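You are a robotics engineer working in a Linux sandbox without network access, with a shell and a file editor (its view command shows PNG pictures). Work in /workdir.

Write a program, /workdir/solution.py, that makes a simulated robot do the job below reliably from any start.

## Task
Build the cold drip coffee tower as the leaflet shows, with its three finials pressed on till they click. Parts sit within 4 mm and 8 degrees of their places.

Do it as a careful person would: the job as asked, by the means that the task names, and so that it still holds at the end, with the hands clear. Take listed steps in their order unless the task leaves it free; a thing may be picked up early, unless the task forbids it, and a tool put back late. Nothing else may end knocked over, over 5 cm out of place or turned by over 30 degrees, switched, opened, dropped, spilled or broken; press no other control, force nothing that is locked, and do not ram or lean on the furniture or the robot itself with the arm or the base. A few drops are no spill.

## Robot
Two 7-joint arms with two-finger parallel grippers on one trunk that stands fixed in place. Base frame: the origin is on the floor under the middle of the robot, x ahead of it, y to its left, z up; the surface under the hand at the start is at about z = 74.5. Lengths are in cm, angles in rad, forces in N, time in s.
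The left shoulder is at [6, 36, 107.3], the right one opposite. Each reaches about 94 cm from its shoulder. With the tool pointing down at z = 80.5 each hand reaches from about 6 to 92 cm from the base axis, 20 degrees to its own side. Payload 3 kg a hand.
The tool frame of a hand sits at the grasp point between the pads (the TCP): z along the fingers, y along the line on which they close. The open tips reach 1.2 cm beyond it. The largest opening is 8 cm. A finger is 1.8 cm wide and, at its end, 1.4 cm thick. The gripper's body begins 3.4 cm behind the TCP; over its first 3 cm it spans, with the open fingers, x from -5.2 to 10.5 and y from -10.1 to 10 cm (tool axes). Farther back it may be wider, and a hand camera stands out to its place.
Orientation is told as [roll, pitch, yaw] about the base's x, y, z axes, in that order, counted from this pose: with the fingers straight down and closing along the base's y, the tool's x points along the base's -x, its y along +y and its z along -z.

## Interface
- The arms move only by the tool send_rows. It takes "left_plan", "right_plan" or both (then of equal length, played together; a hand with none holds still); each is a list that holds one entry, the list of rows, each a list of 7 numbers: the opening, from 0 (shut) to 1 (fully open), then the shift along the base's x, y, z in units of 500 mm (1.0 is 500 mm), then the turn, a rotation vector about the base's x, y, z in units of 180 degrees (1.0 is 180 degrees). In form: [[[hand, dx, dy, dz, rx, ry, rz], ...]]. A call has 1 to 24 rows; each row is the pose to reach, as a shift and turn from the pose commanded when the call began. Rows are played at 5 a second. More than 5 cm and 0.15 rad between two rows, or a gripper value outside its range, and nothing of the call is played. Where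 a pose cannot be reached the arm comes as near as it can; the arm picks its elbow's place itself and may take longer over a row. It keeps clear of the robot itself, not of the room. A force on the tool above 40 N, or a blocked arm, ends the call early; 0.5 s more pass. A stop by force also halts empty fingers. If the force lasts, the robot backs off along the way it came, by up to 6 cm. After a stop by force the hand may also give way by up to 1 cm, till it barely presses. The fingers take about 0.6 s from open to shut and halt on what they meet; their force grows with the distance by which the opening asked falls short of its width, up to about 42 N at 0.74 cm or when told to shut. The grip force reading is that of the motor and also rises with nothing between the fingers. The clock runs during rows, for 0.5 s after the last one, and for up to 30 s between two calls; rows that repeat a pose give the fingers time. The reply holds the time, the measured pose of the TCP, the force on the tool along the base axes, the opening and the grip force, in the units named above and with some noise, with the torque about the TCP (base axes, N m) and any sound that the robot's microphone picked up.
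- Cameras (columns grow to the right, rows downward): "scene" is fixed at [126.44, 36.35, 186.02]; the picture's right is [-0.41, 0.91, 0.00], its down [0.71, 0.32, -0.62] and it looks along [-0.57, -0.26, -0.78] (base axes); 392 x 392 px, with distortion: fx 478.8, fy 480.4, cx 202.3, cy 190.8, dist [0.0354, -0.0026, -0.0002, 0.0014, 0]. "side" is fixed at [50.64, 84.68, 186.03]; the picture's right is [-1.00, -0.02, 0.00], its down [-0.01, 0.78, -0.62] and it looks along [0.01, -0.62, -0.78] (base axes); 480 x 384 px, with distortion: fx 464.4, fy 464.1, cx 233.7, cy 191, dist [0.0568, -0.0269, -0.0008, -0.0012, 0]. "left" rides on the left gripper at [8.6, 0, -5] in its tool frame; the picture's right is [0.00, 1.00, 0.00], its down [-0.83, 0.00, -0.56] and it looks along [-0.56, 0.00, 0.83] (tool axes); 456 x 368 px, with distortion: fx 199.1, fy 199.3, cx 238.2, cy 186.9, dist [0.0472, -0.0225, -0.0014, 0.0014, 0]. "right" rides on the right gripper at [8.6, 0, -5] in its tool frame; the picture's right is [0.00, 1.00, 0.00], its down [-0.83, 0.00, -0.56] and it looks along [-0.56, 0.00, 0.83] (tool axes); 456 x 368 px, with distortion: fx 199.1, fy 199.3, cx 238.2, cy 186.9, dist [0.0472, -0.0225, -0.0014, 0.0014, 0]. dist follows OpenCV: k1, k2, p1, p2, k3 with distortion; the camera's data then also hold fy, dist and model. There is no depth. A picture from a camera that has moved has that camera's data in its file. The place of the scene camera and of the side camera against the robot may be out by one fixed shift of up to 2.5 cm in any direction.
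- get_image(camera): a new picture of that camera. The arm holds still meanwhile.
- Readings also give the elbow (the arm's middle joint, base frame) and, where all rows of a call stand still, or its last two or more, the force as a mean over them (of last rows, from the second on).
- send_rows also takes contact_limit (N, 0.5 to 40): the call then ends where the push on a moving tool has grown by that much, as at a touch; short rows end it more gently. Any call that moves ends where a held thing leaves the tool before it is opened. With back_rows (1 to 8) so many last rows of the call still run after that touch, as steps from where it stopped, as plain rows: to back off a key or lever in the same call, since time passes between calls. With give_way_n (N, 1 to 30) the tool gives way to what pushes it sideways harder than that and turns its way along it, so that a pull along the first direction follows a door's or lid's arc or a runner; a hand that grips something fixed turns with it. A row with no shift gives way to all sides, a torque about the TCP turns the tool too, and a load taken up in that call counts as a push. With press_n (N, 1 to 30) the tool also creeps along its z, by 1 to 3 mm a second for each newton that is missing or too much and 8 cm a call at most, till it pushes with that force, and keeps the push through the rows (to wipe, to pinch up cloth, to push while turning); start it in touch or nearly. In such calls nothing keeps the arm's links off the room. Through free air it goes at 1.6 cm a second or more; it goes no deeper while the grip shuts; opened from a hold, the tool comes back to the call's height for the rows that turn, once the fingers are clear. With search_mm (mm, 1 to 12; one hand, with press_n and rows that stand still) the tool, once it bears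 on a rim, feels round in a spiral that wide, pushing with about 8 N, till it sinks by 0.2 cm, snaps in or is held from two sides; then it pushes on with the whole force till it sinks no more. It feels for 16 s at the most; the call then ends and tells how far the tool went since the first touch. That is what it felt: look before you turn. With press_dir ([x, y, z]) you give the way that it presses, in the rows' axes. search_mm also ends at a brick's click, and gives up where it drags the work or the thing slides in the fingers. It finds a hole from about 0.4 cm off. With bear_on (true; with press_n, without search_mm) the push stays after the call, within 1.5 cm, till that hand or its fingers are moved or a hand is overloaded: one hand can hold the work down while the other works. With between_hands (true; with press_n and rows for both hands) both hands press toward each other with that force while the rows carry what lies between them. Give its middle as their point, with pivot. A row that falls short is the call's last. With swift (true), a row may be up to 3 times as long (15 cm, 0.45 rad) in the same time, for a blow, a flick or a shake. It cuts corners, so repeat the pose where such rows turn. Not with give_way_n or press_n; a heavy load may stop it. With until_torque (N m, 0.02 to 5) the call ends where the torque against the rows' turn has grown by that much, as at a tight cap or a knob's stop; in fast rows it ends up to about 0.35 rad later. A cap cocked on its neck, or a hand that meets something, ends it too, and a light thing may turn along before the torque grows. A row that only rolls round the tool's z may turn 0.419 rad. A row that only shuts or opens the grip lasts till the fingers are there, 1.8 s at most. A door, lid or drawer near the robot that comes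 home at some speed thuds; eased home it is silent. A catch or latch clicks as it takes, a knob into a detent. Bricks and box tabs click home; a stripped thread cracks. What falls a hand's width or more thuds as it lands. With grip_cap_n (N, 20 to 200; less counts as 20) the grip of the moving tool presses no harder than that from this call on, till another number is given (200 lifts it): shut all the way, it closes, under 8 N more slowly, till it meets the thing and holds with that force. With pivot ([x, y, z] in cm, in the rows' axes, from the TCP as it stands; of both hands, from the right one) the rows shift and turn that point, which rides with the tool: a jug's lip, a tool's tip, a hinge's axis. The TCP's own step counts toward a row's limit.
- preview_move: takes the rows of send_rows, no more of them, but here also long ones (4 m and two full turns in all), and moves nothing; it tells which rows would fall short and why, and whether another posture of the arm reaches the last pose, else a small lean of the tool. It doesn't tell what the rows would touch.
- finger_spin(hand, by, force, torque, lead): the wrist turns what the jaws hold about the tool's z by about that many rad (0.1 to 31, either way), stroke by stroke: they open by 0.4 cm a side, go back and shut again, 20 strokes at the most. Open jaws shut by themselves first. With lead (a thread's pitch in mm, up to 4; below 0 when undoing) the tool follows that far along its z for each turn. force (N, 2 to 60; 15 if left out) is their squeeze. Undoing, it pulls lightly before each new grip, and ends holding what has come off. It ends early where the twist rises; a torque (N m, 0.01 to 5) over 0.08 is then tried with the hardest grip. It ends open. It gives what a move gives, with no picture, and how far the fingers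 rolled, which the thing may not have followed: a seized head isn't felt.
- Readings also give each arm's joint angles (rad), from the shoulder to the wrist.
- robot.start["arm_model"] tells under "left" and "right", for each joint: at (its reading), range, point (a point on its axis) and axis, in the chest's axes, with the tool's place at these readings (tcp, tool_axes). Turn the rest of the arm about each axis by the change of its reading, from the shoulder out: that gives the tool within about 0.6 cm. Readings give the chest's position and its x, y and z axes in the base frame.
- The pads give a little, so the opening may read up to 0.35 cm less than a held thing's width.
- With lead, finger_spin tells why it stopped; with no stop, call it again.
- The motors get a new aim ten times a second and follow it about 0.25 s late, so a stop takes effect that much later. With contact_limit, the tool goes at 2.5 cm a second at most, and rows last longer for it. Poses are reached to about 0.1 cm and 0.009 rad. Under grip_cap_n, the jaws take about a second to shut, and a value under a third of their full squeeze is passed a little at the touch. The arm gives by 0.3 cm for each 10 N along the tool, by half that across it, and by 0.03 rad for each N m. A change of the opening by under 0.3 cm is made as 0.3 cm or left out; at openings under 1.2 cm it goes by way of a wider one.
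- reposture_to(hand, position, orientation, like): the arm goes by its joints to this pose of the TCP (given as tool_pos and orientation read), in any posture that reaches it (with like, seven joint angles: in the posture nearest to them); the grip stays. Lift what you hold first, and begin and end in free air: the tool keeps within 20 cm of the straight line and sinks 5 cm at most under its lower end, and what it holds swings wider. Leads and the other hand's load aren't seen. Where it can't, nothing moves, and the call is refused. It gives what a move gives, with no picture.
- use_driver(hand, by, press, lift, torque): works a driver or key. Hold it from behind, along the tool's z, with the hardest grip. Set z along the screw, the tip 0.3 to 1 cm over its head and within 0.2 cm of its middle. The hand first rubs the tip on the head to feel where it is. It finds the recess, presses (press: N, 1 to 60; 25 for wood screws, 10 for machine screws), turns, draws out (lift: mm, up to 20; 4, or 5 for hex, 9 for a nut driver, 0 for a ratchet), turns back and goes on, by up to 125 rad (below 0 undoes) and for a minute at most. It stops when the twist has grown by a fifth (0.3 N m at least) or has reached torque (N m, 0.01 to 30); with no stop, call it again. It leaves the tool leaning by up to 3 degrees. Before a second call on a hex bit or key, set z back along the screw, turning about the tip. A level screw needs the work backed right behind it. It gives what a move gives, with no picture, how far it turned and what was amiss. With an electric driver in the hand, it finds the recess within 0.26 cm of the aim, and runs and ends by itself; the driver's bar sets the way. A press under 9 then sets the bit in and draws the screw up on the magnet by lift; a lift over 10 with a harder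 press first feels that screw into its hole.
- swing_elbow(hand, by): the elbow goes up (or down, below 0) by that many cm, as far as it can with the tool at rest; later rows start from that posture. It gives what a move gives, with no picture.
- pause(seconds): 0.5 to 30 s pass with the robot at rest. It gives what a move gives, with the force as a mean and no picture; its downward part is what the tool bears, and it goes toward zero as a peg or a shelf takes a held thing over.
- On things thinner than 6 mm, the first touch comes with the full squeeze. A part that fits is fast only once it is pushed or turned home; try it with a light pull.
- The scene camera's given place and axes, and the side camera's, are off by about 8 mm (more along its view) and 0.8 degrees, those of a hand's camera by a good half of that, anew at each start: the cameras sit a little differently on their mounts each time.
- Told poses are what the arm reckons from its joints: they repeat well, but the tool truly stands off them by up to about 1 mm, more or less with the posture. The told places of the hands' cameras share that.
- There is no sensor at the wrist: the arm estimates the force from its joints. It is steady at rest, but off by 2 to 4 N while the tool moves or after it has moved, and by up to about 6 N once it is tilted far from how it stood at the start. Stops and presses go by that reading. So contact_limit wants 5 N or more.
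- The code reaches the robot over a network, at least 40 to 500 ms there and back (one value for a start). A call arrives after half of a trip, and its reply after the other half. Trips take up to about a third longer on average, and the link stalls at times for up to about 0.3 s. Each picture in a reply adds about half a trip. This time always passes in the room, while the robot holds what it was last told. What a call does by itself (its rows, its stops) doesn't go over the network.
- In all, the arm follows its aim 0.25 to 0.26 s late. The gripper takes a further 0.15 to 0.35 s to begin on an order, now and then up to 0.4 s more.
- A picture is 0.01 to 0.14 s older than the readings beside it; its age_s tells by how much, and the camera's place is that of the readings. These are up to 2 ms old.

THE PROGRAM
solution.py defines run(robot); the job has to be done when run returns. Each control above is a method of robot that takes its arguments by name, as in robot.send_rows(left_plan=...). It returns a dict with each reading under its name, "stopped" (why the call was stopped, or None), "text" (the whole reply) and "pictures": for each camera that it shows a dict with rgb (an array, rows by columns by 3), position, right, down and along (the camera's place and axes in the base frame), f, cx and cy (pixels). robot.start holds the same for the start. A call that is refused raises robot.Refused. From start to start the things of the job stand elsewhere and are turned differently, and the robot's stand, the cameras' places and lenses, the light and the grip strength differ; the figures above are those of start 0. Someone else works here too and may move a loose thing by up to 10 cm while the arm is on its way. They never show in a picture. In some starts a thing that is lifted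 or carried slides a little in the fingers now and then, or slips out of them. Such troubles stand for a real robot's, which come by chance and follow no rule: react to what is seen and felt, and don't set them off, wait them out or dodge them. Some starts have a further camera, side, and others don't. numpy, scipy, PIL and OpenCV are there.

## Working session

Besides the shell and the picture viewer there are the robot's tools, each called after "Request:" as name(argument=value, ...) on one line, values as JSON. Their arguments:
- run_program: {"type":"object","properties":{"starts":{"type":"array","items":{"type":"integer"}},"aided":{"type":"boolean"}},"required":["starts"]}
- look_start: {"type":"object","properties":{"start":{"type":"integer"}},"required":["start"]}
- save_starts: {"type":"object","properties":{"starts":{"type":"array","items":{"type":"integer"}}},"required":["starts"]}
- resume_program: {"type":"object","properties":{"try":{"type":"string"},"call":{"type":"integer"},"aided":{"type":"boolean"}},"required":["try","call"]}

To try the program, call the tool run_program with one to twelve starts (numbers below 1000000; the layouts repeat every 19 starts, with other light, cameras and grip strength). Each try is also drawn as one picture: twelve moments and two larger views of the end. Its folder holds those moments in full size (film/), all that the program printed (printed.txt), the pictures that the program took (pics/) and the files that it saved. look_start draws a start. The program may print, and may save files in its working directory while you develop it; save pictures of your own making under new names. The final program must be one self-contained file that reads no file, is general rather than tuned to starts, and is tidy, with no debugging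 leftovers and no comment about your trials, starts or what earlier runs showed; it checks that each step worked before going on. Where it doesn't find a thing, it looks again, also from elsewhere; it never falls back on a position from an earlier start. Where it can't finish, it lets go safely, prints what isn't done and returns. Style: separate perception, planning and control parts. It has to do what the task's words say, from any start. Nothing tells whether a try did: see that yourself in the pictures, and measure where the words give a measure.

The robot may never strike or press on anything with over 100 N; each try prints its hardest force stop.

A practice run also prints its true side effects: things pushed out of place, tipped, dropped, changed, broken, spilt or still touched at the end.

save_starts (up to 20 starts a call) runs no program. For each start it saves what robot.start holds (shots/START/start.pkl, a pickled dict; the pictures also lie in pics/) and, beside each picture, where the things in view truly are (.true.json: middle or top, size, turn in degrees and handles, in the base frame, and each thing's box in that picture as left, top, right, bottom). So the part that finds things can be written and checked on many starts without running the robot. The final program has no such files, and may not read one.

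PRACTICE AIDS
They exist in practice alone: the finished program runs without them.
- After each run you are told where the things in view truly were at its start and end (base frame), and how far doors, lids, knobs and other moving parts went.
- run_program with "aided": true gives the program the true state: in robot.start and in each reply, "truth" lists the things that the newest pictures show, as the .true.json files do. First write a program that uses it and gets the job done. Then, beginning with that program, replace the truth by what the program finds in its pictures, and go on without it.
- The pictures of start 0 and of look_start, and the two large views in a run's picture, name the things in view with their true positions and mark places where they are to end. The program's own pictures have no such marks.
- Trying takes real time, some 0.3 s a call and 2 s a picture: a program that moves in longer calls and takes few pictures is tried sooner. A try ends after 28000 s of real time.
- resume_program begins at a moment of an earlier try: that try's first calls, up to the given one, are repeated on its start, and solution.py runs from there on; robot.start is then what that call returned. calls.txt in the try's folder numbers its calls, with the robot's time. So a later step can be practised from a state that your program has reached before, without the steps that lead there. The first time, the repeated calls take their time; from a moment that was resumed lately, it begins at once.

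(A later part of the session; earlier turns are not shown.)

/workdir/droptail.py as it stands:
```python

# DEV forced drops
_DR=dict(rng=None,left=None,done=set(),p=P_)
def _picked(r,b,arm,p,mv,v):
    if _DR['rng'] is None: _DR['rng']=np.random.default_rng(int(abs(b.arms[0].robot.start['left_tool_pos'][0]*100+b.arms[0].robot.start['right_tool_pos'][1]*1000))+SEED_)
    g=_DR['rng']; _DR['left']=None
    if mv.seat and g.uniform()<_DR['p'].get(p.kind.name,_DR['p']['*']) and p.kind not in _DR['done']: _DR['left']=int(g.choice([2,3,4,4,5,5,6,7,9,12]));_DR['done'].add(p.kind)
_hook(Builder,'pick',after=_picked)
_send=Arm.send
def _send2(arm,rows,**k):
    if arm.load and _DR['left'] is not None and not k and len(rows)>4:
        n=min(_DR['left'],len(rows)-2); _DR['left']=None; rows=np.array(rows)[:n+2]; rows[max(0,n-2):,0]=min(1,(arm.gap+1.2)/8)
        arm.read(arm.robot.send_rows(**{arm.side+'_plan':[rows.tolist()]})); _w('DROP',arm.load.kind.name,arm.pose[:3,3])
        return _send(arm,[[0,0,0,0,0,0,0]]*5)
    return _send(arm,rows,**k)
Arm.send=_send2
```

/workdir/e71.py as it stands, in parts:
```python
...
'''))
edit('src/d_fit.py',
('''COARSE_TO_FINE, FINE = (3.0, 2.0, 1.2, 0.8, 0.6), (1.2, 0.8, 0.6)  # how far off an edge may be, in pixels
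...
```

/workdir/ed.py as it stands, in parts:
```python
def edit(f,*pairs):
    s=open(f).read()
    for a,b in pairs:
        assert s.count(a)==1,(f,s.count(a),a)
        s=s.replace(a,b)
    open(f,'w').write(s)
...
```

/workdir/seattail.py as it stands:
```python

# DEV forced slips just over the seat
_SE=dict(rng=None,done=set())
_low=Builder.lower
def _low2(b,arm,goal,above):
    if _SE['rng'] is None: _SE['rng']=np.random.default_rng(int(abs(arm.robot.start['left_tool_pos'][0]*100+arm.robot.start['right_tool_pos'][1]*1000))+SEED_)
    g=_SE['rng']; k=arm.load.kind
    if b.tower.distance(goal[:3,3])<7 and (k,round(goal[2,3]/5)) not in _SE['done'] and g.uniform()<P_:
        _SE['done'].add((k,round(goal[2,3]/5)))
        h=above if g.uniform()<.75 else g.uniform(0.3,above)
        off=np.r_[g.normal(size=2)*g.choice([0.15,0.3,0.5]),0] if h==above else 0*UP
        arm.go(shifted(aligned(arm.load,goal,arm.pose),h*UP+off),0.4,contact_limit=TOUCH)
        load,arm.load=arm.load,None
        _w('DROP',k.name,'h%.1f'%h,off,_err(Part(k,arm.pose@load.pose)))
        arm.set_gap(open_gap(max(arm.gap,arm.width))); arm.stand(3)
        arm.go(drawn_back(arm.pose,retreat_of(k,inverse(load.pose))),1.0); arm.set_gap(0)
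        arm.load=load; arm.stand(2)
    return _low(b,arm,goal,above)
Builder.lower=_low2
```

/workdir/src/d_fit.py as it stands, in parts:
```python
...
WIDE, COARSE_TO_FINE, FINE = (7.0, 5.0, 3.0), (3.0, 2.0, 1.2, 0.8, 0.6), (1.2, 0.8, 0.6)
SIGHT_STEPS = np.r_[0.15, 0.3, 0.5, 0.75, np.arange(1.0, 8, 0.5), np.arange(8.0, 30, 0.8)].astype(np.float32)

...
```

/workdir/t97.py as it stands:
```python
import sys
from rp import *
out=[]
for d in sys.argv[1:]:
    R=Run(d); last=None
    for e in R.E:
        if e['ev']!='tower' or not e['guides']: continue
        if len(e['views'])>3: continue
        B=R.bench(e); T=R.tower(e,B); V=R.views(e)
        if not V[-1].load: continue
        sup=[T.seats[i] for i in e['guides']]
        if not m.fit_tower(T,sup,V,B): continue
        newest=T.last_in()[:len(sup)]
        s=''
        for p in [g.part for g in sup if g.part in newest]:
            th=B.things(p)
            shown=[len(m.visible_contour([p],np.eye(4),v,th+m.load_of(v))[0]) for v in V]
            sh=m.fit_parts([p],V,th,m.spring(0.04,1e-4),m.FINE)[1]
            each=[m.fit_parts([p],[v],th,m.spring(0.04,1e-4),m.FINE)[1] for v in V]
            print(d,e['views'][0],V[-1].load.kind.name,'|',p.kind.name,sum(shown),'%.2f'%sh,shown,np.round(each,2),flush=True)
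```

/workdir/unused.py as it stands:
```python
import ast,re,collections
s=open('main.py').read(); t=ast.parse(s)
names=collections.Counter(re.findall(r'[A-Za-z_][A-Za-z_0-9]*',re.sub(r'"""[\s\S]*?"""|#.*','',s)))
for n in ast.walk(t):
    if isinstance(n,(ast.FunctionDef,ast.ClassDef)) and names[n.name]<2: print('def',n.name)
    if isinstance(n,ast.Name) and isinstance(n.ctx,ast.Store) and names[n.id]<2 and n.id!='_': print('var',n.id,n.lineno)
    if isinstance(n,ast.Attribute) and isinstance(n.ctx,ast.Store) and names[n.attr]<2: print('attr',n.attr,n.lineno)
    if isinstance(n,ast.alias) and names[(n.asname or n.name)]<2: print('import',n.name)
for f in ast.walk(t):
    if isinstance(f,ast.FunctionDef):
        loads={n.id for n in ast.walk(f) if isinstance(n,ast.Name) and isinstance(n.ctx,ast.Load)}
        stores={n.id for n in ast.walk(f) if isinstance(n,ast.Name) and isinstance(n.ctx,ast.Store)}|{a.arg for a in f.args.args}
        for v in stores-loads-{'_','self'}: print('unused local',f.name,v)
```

```bash
cd /workdir && cat src/i_clear.py src/k_arm.py
```

```text
# ---- Keeping clear -------------------------------------------------------------------

FAR = 3.0  # gaps wider than this are all the same


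def spheres(xs, ys, depths, radius):
    """A block of spheres in the tool's frame: x, y, z and radius. Depths count back from the TCP."""
    return lattice(xs, ys, -np.array(depths), [radius]).reshape(-1, 4)


HAND_BODY = np.concatenate([
    spheres([-1.0, 1.0], np.linspace(-9.3, 9.3, 12), [4.4], 1.35),  # palm
    spheres([-1.1, 1.1], np.linspace(-8.3, 8.3, 6), [7.8], 2.6),
    spheres([0.0], [-8.5, 8.5], [11.0], 3.6),  # cable
    spheres([-3.9], [-2.4, 0, 2.4], [5.4, 7.0], 1.8),  # box opposite the camera
    spheres([9.0], [-0.9, 0.9], [6.5], 2.5),  # camera
    spheres([5.5], [0.0], [8.2], 2.0),
    spheres([0.0], [0.0], [12.5, 15.5], 5.0),  # flange
    spheres([0.0], [-5.5, 5.5], [13.0], 4.3),
    spheres([0.0], [0.0], [20.7], 6.5),
])
# The forearm bulges to one side of the wrist: how far back, how far aside, radius.
FOREARM = np.array([(0, 0, 7), (0, 7.5, 7), (8, 6.5, 7), (16, 3, 7.5), (25, 0, 7.5)])


def finger_spheres(gap):
    return np.concatenate([block for side in (-1, 1) for block in (
        spheres([-0.7, 0, 0.7], side * (gap / 2 + np.array([0.2, 1.25])), [-1.0, -0.3, 0.4], 0.3),
        spheres([0.0], side * (gap / 2 + np.array([0.95, 1.3])), [1.3], 0.95),
        spheres([0.0], side * (gap / 2 + np.array([0.95, 1.8])), [2.6], 0.95))])


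def hand_spheres(gap, load=None):
    """The hand at an opening, and the part in it."""
    blocks = [HAND_BODY, finger_spheres(gap)]
    if load:
        blocks.append(np.pad(load.skin(90), ((0, 0), (0, 1))))
    return np.concatenate(blocks)


def gaps_to(points, radii, things, table_z):
    """For each set of spheres, its gap to the table and to each thing."""
    points, radii = points.astype(np.float32), np.asarray(radii, np.float32)
    radii = np.broadcast_to(radii, points.shape[:2])
    low, high = (points - radii[..., None]).min(1), (points + radii[..., None]).max(1)
    gaps = np.full((len(points), 1 + len(things)), FAR)
    gaps[:, 0] = low[:, 2] - table_z
    for k, thing in enumerate(things, 1):
        near = np.linalg.norm(np.clip(thing.centre, low, high) - thing.centre, axis=1) < thing.reach + FAR
        if near.any():
            gaps[near, k] = (thing.distance(points[near]) - radii[near]).min(1)
    return np.minimum(gaps, FAR)


def hand_gaps(tools, hand, things, table_z):
    """For each pose of the tool, the hand's gap to the table and to each thing."""
    return gaps_to(to_world(tools, hand[..., :3]), hand[..., 3], things, table_z)


def arm_gaps(chain, joints, things, table_z):
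    """How far the forearm stays from all things, from the robot's trunk and from its other shoulder."""
    points, axes, _ = chain.forward(joints)
    forearm = points[:, 4:5] + chain.mirror * (FOREARM[:, :1] * axes[:, 4:5] - FOREARM[:, 1:2] * axes[:, 5:6])
    forearm = np.concatenate([forearm, points[:, 3:4]], 1)
    trunk = np.hypot(np.maximum(points[:, 4, 0] - 8, 0), np.maximum(np.abs(points[:, 4, 1]) - 12, 0)) - 10
    shoulder = np.linalg.norm(forearm - chain.shoulder * [1, -1, 1], axis=-1).min(1) - 25.5
    return np.min([gaps_to(forearm, np.r_[FOREARM[:, 2], 8], things, table_z).min(1), trunk, shoulder], 0)


def posture_costs(chain, tools, things, table_z):
    """How awkward it is for an arm to reach each pose; infinite where it can't."""
    if not len(tools):
        return np.zeros(0)
    joints, able = chain.reach(tools)
    gaps = arm_gaps(chain, joints, things, table_z)
    across = np.maximum(0, -np.sign(chain.shoulder[1]) * tools[:, 1, 3])
    roll = joints[:, 6] - EASY_POSTURE[6]
    costs = 1.5 * chain.strain(joints) + 2 * np.exp(-gaps) + 0.06 * across + 0.03 * roll ** 2
    return np.where(able & (gaps > 0) & (across < 22), costs, np.inf)


# ---- Paths ---------------------------------------------------------------------------

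RISES = (0, 4, 9, 15, 22, 31)
CEILING = 134.0


def path_shapes(start, end, ways, home):
    """Corners for paths that go out one way, across and in another way, straight or bent towards the arm's home."""
    for up, down in itertools.product(RISES, RISES):
        first, last = start + up * ways[0], end + down * ways[1]
        top, slope = max(first[2], last[2]), abs(first[2] - last[2])
        if top < max(CEILING, start[2] + 1, end[2] + 1) and (slope < 7 or 0 in (up, down) or up == 4):
            yield [first, last]
            if np.linalg.norm((first - last)[:2]) > 15:
                middle = 0.35 * (first + last) + 0.3 * home
                yield [first, np.r_[middle[:2], top], last]


def ways_out(start, end):
    """How a path may leave its ends: straight up, or else back along a leaning tool."""
    ways = [[UP, unit(0.1 * UP - pose[:3, 2])] if pose[2, 2] > -0.99 else [UP] for pose in (start, end)]
    return itertools.product(*ways)


def routes(chain, joints, start, end, ways, hand, things, table_z, stride, then=None):
    """Paths that keep the hand and the arm clear and from which the arm can go on, the best first."""
    home = chain.shoulder * [0, 0.7, 1] + 45 * EX
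    twist = twist_between(start, end)
    shapes = [(corners, laps) for corners in path_shapes(start[:3, 3], end[:3, 3], ways, home)
              for laps in ((0, -np.sign(twist)) if abs(twist) > 0.5 else (0,))]
    rough = np.array([path_through(start, end, corners, laps, 20) for corners, laps in shapes])
    onward = path_through(end, end if then is None else then, count=2)
    tracks, able = chain.follow(np.concatenate([rough, np.broadcast_to(onward, (len(rough), 2, 4, 4))], 1), joints)
    leeway = min(0.0, arm_gaps(chain, joints[None], things, table_z)[0] - 0.5)
    able &= arm_gaps(chain, tracks.reshape(-1, 7), things, table_z).reshape(len(rough), -1).min(1) > leeway
    strains = chain.strain(tracks)
    paths = {k: path_through(start, end, *shapes[k]) for k in np.flatnonzero(able)}
    queue = sorted((len(path) + 5 * strains[k].max() + 10 * strains[k, -1], k, False) for k, path in paths.items())
    at_ends = hand_gaps(np.array([start, end]), hand, things, table_z)
    while queue:
        cost, k, rated = heapq.heappop(queue)
        if rated:
            yield path_through(start, end, *shapes[k], stride=stride)
            continue
        dense = path_through(start, end, *shapes[k], 2 * len(paths[k]))
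        gaps = hand_gaps(dense, hand, things, table_z)
        away = [np.linalg.norm(dense[:, :3, 3] - pose[:3, 3], axis=1)[:, None] for pose in (start, end)]
        wanted = np.minimum(FAR, np.minimum(at_ends[0] + 0.25 * away[0], at_ends[1] + 0.25 * away[1]))
        if (gaps > np.minimum(wanted - 0.4, 0.4)).all():
            heapq.heappush(queue, (cost + 4 * (np.maximum(wanted - gaps, 0).max(1) ** 2).sum(), k, True))


def escapes(chain, joints, start, hand, things, table_z):
    """Short clear paths up and aside that ease an arm which is near a joint's limit, the best first."""
    shifts = 6 * UP + np.r_[[0 * UP], 6 * heading(np.arange(8) * np.pi / 4)]
    ends = (shifted(start, shifts)[:, None] @ spun(np.array([0, -0.5, 0.5]))).reshape(-1, 4, 4)
    paths = np.array([path_through(start, end, count=8) for end in ends])
    tracks = chain.follow(paths, joints)[0]
    reliefs = chain.strain(joints) - chain.strain(tracks[:, -1])
    least = np.minimum(hand_gaps(start[None], hand, things, table_z), 0.4) - 0.1
    for k in np.argsort(-reliefs)[:(reliefs > 0.2).sum()]:
        clear = (hand_gaps(paths[k], hand, things, table_z) > least).all()
        if clear and arm_gaps(chain, tracks[k], things, table_z).min() > 0:
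            yield paths[k]


# ---- Places to look from -------------------------------------------------------------

def viewpoints(chain, axes, targets, hand, load, bench, count, earlier=()):
    """Tool poses with these axes from which the camera sees the targets well and from different sides,
    and what they are worth together."""
    camera, centre = axes @ CAMERA_IN_TOOL[:3, :3], targets.mean(0)
    rays = unit(lattice(np.linspace(-0.6, 0.6, 5), [-0.6, -0.35, -0.1, 0.12], [1.0]).reshape(-1, 3)) @ camera.T
    eyes = (centre - np.multiply.outer([12.0, 15, 18, 22, 26, 31, 37], rays)).reshape(-1, 3)
    tools = make_pose(eyes - axes @ CAMERA_IN_TOOL[:3, 3], axes)
    sags = (0, 2.5) if load else (0,)  # a load may slide down in the fingers
    gaps = [hand_gaps(shifted(tools, -sag * UP), hand, bench.obstacles(), bench.height) for sag in sags]
    free = np.min(gaps, (0, 2)) > 2
    eyes, tools = eyes[free], tools[free]
    costs = posture_costs(chain, tools, bench.obstacles(), bench.height)
    values = np.zeros(len(eyes))
    for k in np.flatnonzero(costs < 6):
        local = (targets - eyes[k]) @ camera
        across, down = local[:, :2].T / np.maximum(local[:, 2], 0.1)
        screens = bench.things() + ([Part(load.kind, tools[k] @ load.pose)] if load else [])
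        shown = (np.abs(across) < 1.05) & (down > -0.86) & (down < 0.27) & ~hidden(targets, eyes[k], screens)
        values[k] = shown.mean() ** 1.5 / np.linalg.norm(eyes[k] - centre) / (1 + 0.2 * costs[k])
    chosen, used, worth = [], list(earlier), 0.0
    while len(chosen) < count and values.any():
        parallax = [angle_between(unit(eyes - centre), unit(eye - centre)) for eye in used]
        gains = values * np.min([np.full(len(eyes), 0.75)] + parallax, 0)
        best = np.argmax(gains)
        chosen.append(tools[best])
        used.append(eyes[best])
        values[best], worth = 0, worth + gains[best]
    return chosen, worth


# ======================================================================================
# Control
# ======================================================================================

class Mishap(Exception):
    """Something went otherwise than planned; the step may be tried again."""


class Impasse(Exception):
    """The job can't be finished."""


class Arm:
    """One arm with its gripper and its camera."""

    WIDEST, EMPTY = 8.0, 0.45

    def __init__(self, robot, side):
        self.robot, self.side, self.sign = robot, side, 1 if side == "left" else -1
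        chest = make_pose(robot.start["chest position"], np.transpose(robot.start["chest axes"]))
        self.chain = Chain(robot.start["arm_model"][side], chest)
        self.mount = np.eye(4)  # how the camera sits against its told place
        self.offset = np.zeros(3)  # from the tool's reading to its place as the camera's data give it
        self.opening, self.snaps = 1.0, 0
        self.load = None  # the part in the hand, with its pose in the tool's frame
        self.source = None  # that part as it lay before
        self.width = 0.0  # of that part where it was taken
        self.first_down = UP  # the way down then, in the tool's axes
        self.trail = []  # the paths by which it came
        self.load_views = []  # the newest pictures since the part was taken
        self.read(robot.start)

    def read(self, reply):
        axes = Rotation.from_euler("xyz", reply[f"{self.side}_orientation"]).as_matrix() @ TOOL_DOWN
        self.pose = make_pose(reply[f"{self.side}_tool_pos"] + self.offset, axes)
        self.joints = np.array(reply[f"{self.side}_joint angles"])
        self.gap = reply[f"{self.side}_finger_gap"]
        self.snaps += any(line.startswith("heard") and ("snap" in line or "click" in line)
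                          for line in reply["text"].splitlines())
        return reply["stopped"]

    def held(self):
        return Part(self.load.kind, self.pose @ self.load.pose)

    def rows(self, path, origin):
        """The rows for a path; their turns run on smoothly past half a turn."""
        turns = rotvec(path[:, :3, :3] @ origin[:3, :3].T)
        for k in range(1, len(turns)):
            same = turns[k] + 2 * np.pi * np.outer([0, -1, 1], unit(turns[k]))
            turns[k] = same[np.argmin(np.linalg.norm(same - turns[k - 1], axis=1))]
        return np.c_[np.full(len(path), self.opening), (path[:, :3, 3] - origin[:3, 3]) / 50, turns / np.pi]

    def send(self, rows, **options):
        """Plays rows and tells why they were stopped, if they were."""
        stopped = self.read(self.robot.send_rows(**{f"{self.side}_plan": [np.asarray(rows).tolist()]}, **options))
        if self.load and (self.gap < self.EMPTY or "left the tool" in (stopped or "")):
            raise Mishap(f"the {self.load.kind.name} slipped out of the {self.side} hand")
        return stopped

    def stand(self, count=1, **options):
        return self.send([[self.opening, 0, 0, 0, 0, 0, 0]] * count, **options)

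    def play(self, path, **options):
        origin = self.pose
        while len(path):
            rows = self.rows(path[:23], origin)
            steps = np.pi * np.linalg.norm(np.diff(rows[:, 4:], axis=0), axis=1)
            count = 1 + int(np.argmax(np.r_[(steps > 0.148) | (np.linalg.norm(rows[1:, 4:], axis=1) > 0.97), True]))
            stopped = self.send(np.r_[rows[:count], rows[count - 1:count]], **options)
            if stopped:
                return stopped
            origin, path = path[count - 1], path[count:]
        return None

    def go(self, pose, stride=4.0, **options):
        """Goes straight to a pose, by the stride in each row."""
        return self.play(path_through(self.pose, pose, stride=stride), **options)

    def is_at(self, pose, within=0.5):
        return (np.linalg.norm(self.pose[:3, 3] - pose[:3, 3]) < within
                and np.linalg.norm(rotvec(self.pose[:3, :3] @ pose[:3, :3].T)) < within / 10)

    def can_follow(self, path):
        few = path[np.unique(np.linspace(0, len(path) - 1, 24).round().astype(int))]
        try:
            reply = self.robot.preview_move(**{f"{self.side}_plan": [self.rows(few, self.pose).tolist()]})
        except self.robot.Refused:
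            return False
        return "fall short" not in reply["text"]

    def set_gap(self, gap):
        if self.opening != gap / self.WIDEST:
            self.opening = gap / self.WIDEST
            self.stand()

    def shut_on(self, width):
        """Closes the jaws in steps, so that they meet a part of this width gently."""
        self.opening = 0.0
        gaps = [gap for gap in width + np.arange(1.2, -0.5, -0.4) if gap > 1.3]
        self.send([[gap / self.WIDEST, 0, 0, 0, 0, 0, 0] for gap in gaps + [0]])

    def raise_elbow(self):
        """The elbow sags as the hand turns to and fro; this brings it back up while the tool stays."""
        easy, able = self.chain.solve(self.chain.forward(self.joints[None])[2], self.joints[None], 10, ease=0.4)
        high, now = self.chain.forward(np.r_[easy, [self.joints]])[0][:, 3, 2]
        if able[0] and high > now + 1.5:
            self.read(self.robot.swing_elbow(hand=self.side, by=float(high - now)))

    def is_contorted(self, by=1.3):
        """Whether the joints are far from the easy posture for the tool's pose."""
        return np.abs(self.joints - self.chain.reach(self.pose[None])[0][0]).max() > by

    def reposture(self, pose):
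        """Goes to a pose by the joints, into an easy posture."""
        orientation = Rotation.from_matrix(pose[:3, :3] @ TOOL_DOWN).as_euler("xyz")
        like = self.chain.reach(pose[None])[0][0]
        self.read(self.robot.reposture_to(hand=self.side, position=pose[:3, 3].tolist(),
                                          orientation=orientation.tolist(), like=like.tolist()))

    def look(self):
        picture = self.robot.get_image(camera=self.side)["pictures"][self.side]
        view = View(picture, self.mount, self.gap, self.load)
        self.offset = self.offset + view.tool[:3, 3] - self.pose[:3, 3]
        self.pose = view.tool
        self.load_views = self.load_views[-2:] + [view] if self.load else []
        return view
```

```bash
cd /workdir && python - <<'E'
from ed import edit
edit('src/d_fit.py',("np.arange(8.0, 30, 0.8)]","np.arange(8.0, 50, 0.6)]"))
E
python mk.py >/dev/null; python t97.py 045_start136 045_start140 | grep "deck |"; for k in 131 140 141; do echo == $k; ./lg.sh 045_start$k "stone" 180; done; echo; ./lg.sh 045_start141 "." 200 | awk -F's ' '{ if ($1+0>=1200 && $1+0<=1330) print }'; echo;  ./lg.sh 045_start134 "finial" 200
```

```text
045_start136 103 deck | short post 151 0.47 [67, 84, 0] [0.47 0.51 0.  ]
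045_start136 103 deck | short post 185 0.55 [98, 87, 0] [0.53 0.61 0.  ]
045_start136 103 deck | short post 305 0.54 [90, 91, 124] [0.58 0.66 0.53]
045_start136 165 deck | long post 87 0.87 [0, 87, 0] [0.   0.87 0.  ]
045_start136 165 deck | long post 281 0.67 [67, 99, 115] [0.61 0.7  0.69]
045_start136 165 deck | long post 66 0.69 [0, 66, 0] [0.   0.69 0.  ]
045_start136 178 deck | long post 118 0.48 [48, 70, 0] [0.51 0.46 0.  ]
045_start136 178 deck | long post 162 0.50 [86, 76, 0] [0.58 0.46 0.  ]
045_start136 178 deck | long post 298 0.54 [104, 86, 108] [0.59 0.63 0.54]
045_start140 69 deck | short post 151 0.40 [68, 83, 0] [0.45 0.37 0.  ]
045_start140 69 deck | short post 263 0.49 [71, 88, 104] [0.44 0.47 0.62]
045_start140 69 deck | short post 158 0.49 [99, 59, 0] [0.52 0.51 0.  ]
045_start140 135 deck | long post 149 0.21 [71, 78, 0] [0.21 0.23 0.  ]
045_start140 135 deck | long post 147 0.61 [92, 55, 0] [0.68 0.51 0.  ]
045_start140 135 deck | long post 265 0.62 [85, 88, 92] [0.59 0.71 0.65]
045_start140 158 deck | long post 143 0.64 [60, 83, 0] [0.58 0.69 0.  ]
045_start140 158 deck | long post 180 0.59 [90, 90, 0] [0.62 0.56 0.  ]
045_start140 158 deck | long post 181 0.53 [5, 89, 87] [0.87 0.61 0.61]
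== 131
592s c339 p99 inspect filter stone 3 [51.92 24.26 79.12] err[ 0.12 -0.14  0.02] t0.0/0 s0.65 moved 0.1
597s c343 p100 MISHAP the filter stone has shifted
597s c343 p100 BLOCKER filter stone None
610s c352 p103 inspect filter stone 3 NONE 
610s c352 p103 MISHAP the filter stone is not where it was
631s c366 p107 search_near filter stone ['[59.33 25.82 79.18] err[ 0.03 -0.08  0.08] t0.4/0 s0.68']
636s c368 p107 BLOCKER filter stone None
648s c377 p110 inspect filter stone 3 [59.33 25.84 79.17] err[ 0.03 -0.06  0.07] t0.0/0 s0.66 moved 0.0
652s c380 p111 PICK filter stone left c3.9 seat lean 0 slant 0
699s c405 p118 SEATED filter stone [57.66  4.33 91.97] err[ 0.06 -0.17 -0.03] t0.0/0 s0.47 cpu 96
== 140
466s c304 p89 inspect filter stone 3 [35.38 32.62 79.18] err[ 0.18 -0.08  0.08] t0.0/0 s0.65 moved 0.0
470s c308 p90 MISHAP the filter stone has shifted
470s c308 p90 BLOCKER filter stone None
479s c317 p93 inspect filter stone 3 [40.76 34.45 79.16] err[ 0.16 -0.05  0.06] t0.0/0 s0.67 moved 5.7
485s c320 p94 PICK filter stone left c5.0 seat lean 0 slant 0
525s c345 p101 SEATED filter stone [46.64 10.47 92.01] err[ 0.14 -0.03  0.01] t0.0/0 s0.51 cpu 87
== 141
620s c338 p99 inspect filter stone 3 [32.65 23.41 79.15] err[-1.95 -6.49  0.05] t0.0/0 s0.45 moved 0.0
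628s c342 p100 MISHAP the filter stone has shifted
628s c342 p100 BLOCKER filter stone None
640s c351 p103 inspect filter stone 3 [34.81 29.8  79.18] err[ 0.21 -0.1   0.08] t0.0/0 s0.75 moved 6.7
648s c354 p104 PICK filter stone left c6.3 seat lean 15 slant 15
696s c379 p111 SEATED filter stone [37.65  2.73 91.99] err[ 0.05 -0.17 -0.01] t0.0/0 s0.64 cpu 108

1203s c655 p185 inspect finial 3 [ 64.32 -43.16  75.4 ] err[ 29.52 -40.56 -26.7 ] t90.0/0 s0.72 moved 1.4
1207s c658 p186   confirm [ 64.32 -43.15  75.41] err[ 29.52 -40.55 -26.69] t90.0/0 s0.72
1207s c658 p186 inspect finial 4 [ 64.32 -43.15  75.41] err[ 29.52 -40.55 -26.69] t90.0/0 s0.76 moved 0.0
1207s c658 p186 PICK finial right c8.1 seat lean 0 slant 90
1211s c660 p187   confirm [ 64.32 -43.16  75.42] err[ 29.52 -40.56 -26.68] t90.0/0 s0.72
1217s c663 p187   gap 1.85 q [-0.1   0.53 -0.02  2.08  0.03  0.53 -0.23]
1238s c673 p190   load [0. 0. 0.] [-0. -0.  0.] s0.71
1238s c673 p190   tower True 0.60 ['[43.87  3.29 94.81] err[ 0.07 -0.01 -0.09] t0.0/0 s0.56']
1240s c675 p191   load [0. 0. 0.] [-0. -0.  0.] s0.75
1240s c675 p191   tower True 0.61 ['[43.87  3.28 94.81] err[ 0.07 -0.02 -0.09] t0.0/0 s0.56']
1242s c676 p191   over [ 43.86   3.3  103.53] err[ 9.66 -4.8   1.43] t0.0/0 s0.75 lean 90
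1245s c677 p191   left 0.01
1254s c683 p193 SEATED finial [ 43.93   3.31 102.05] err[ 9.73 -4.79 -0.05] t0.0/0 s0.66 cpu 150
1263s c688 p194   left 0.18
1265s c689 p194 MISHAP a finial has not clicked
1272s c695 p196   tower True 0.52 ['[43.95  3.32 94.94] err[0.15 0.02 0.04] t0.0/0 s0.56']
1304s c713 p197   left 0.02
1307s c714 p197     send_rows  ['heard: snap'] [44.14, 3.47, 104.32] [-0.1, -1.5, 31.1] 0.0
1321s c724 p200 inspect flask 3 [ 54.88 -28.05  80.35] err[-0.02  0.05 -0.05] t0.0/0 s0.53 moved 0.2
1328s c728 p201   confirm [ 54.88 -28.05  80.34] err[-0.02  0.05 -0.06] t0.0/0 s0.53
1328s c728 p201 PICK flask right c2.0 seat lean 0 slant 0

140s c79 p24 inspect finial 3 [ 46.28 -12.11  76.52] err[-0.02 -0.01  0.02] t0.0/0 s0.76 moved 0.2
870s c483 p141 inspect finial 3 [ 46.23 -12.1   76.53] err[-0.07 -0.    0.03] t0.0/0 s0.74 moved 0.0
876s c486 p142 inspect finial 4 [ 46.23 -12.1   76.52] err[-0.07 -0.    0.02] t0.0/0 s0.74 moved 0.0
876s c486 p142 PICK finial right c4.5 seat lean 0 slant 0
915s c511 p149 SEATED finial [ 50.6   -1.01 102.19] err[-0.1  -0.01 -0.01] t0.0/0 s0.55 cpu 118
942s c527 p153 inspect finial 3 NONE 
942s c527 p153 MISHAP the finial is not where it was
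960s c541 p157 search_near finial ['[ 44.5  -19.53  76.54] err[-0.1  -0.03  0.04] t0.0/0 s0.78', '[ 50.6   -1.01 102.19] err[-0.1  -0.01  0.09] t0.0/0 s0.55', '[ 46.07 -28.31  76.48] err[ 1.47 -8.81 -
960s c541 p157 BLOCKER finial None
975s c550 p160 inspect finial 3 [ 44.51 -19.53  76.55] err[-0.09 -0.03  0.05] t0.0/0 s0.70 moved 0.0
982s c554 p161 inspect finial 4 [ 44.52 -19.53  76.53] err[-0.08 -0.03  0.03] t0.0/0 s0.71 moved 0.0
982s c554 p161 PICK finial right c4.9 seat lean 0 slant 0
1024s c580 p168 SEATED finial [ 60.69   2.33 102.2 ] err[-0.01  0.03 -0.  ] t0.0/0 s0.69 cpu 131
1050s c596 p172 inspect finial 3 [ 46.07 -28.27  76.52] err[ -4.63 -27.27 -25.58] t0.0/0 s0.73 moved 0.1
1056s c600 p173 inspect finial 4 [ 46.07 -28.26  76.52] err[ -4.63 -27.26 -25.58] t0.0/0 s0.72 moved 0.0
1056s c600 p173 PICK finial right c5.7 seat lean 0 slant 0
1099s c625 p180 SEATED finial [ 52.75   9.58 102.18] err[ 2.05 10.58  0.08] t0.0/0 s0.75 cpu 136
```

```bash
cd /workdir && python mk.py final && python unused.py; awk 'length>120' solution.py | wc -l; grep -n "open(\|pickle\|truth\|imwrite\|imread" solution.py | grep -v open_gap; wc -l solution.py; md5sum solution.py; rm -rf src_046; cp -r src src_046
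```

```text
def run
def __post_init__
0
2070:    def way_into_the_open(self):
2084:        way = self.way_into_the_open() if tops[0, 2] < self.bench.height + 6 else None
2922 solution.py
f00f6d9af29dd7b5a5c7c9cda8bb010c  solution.py
```

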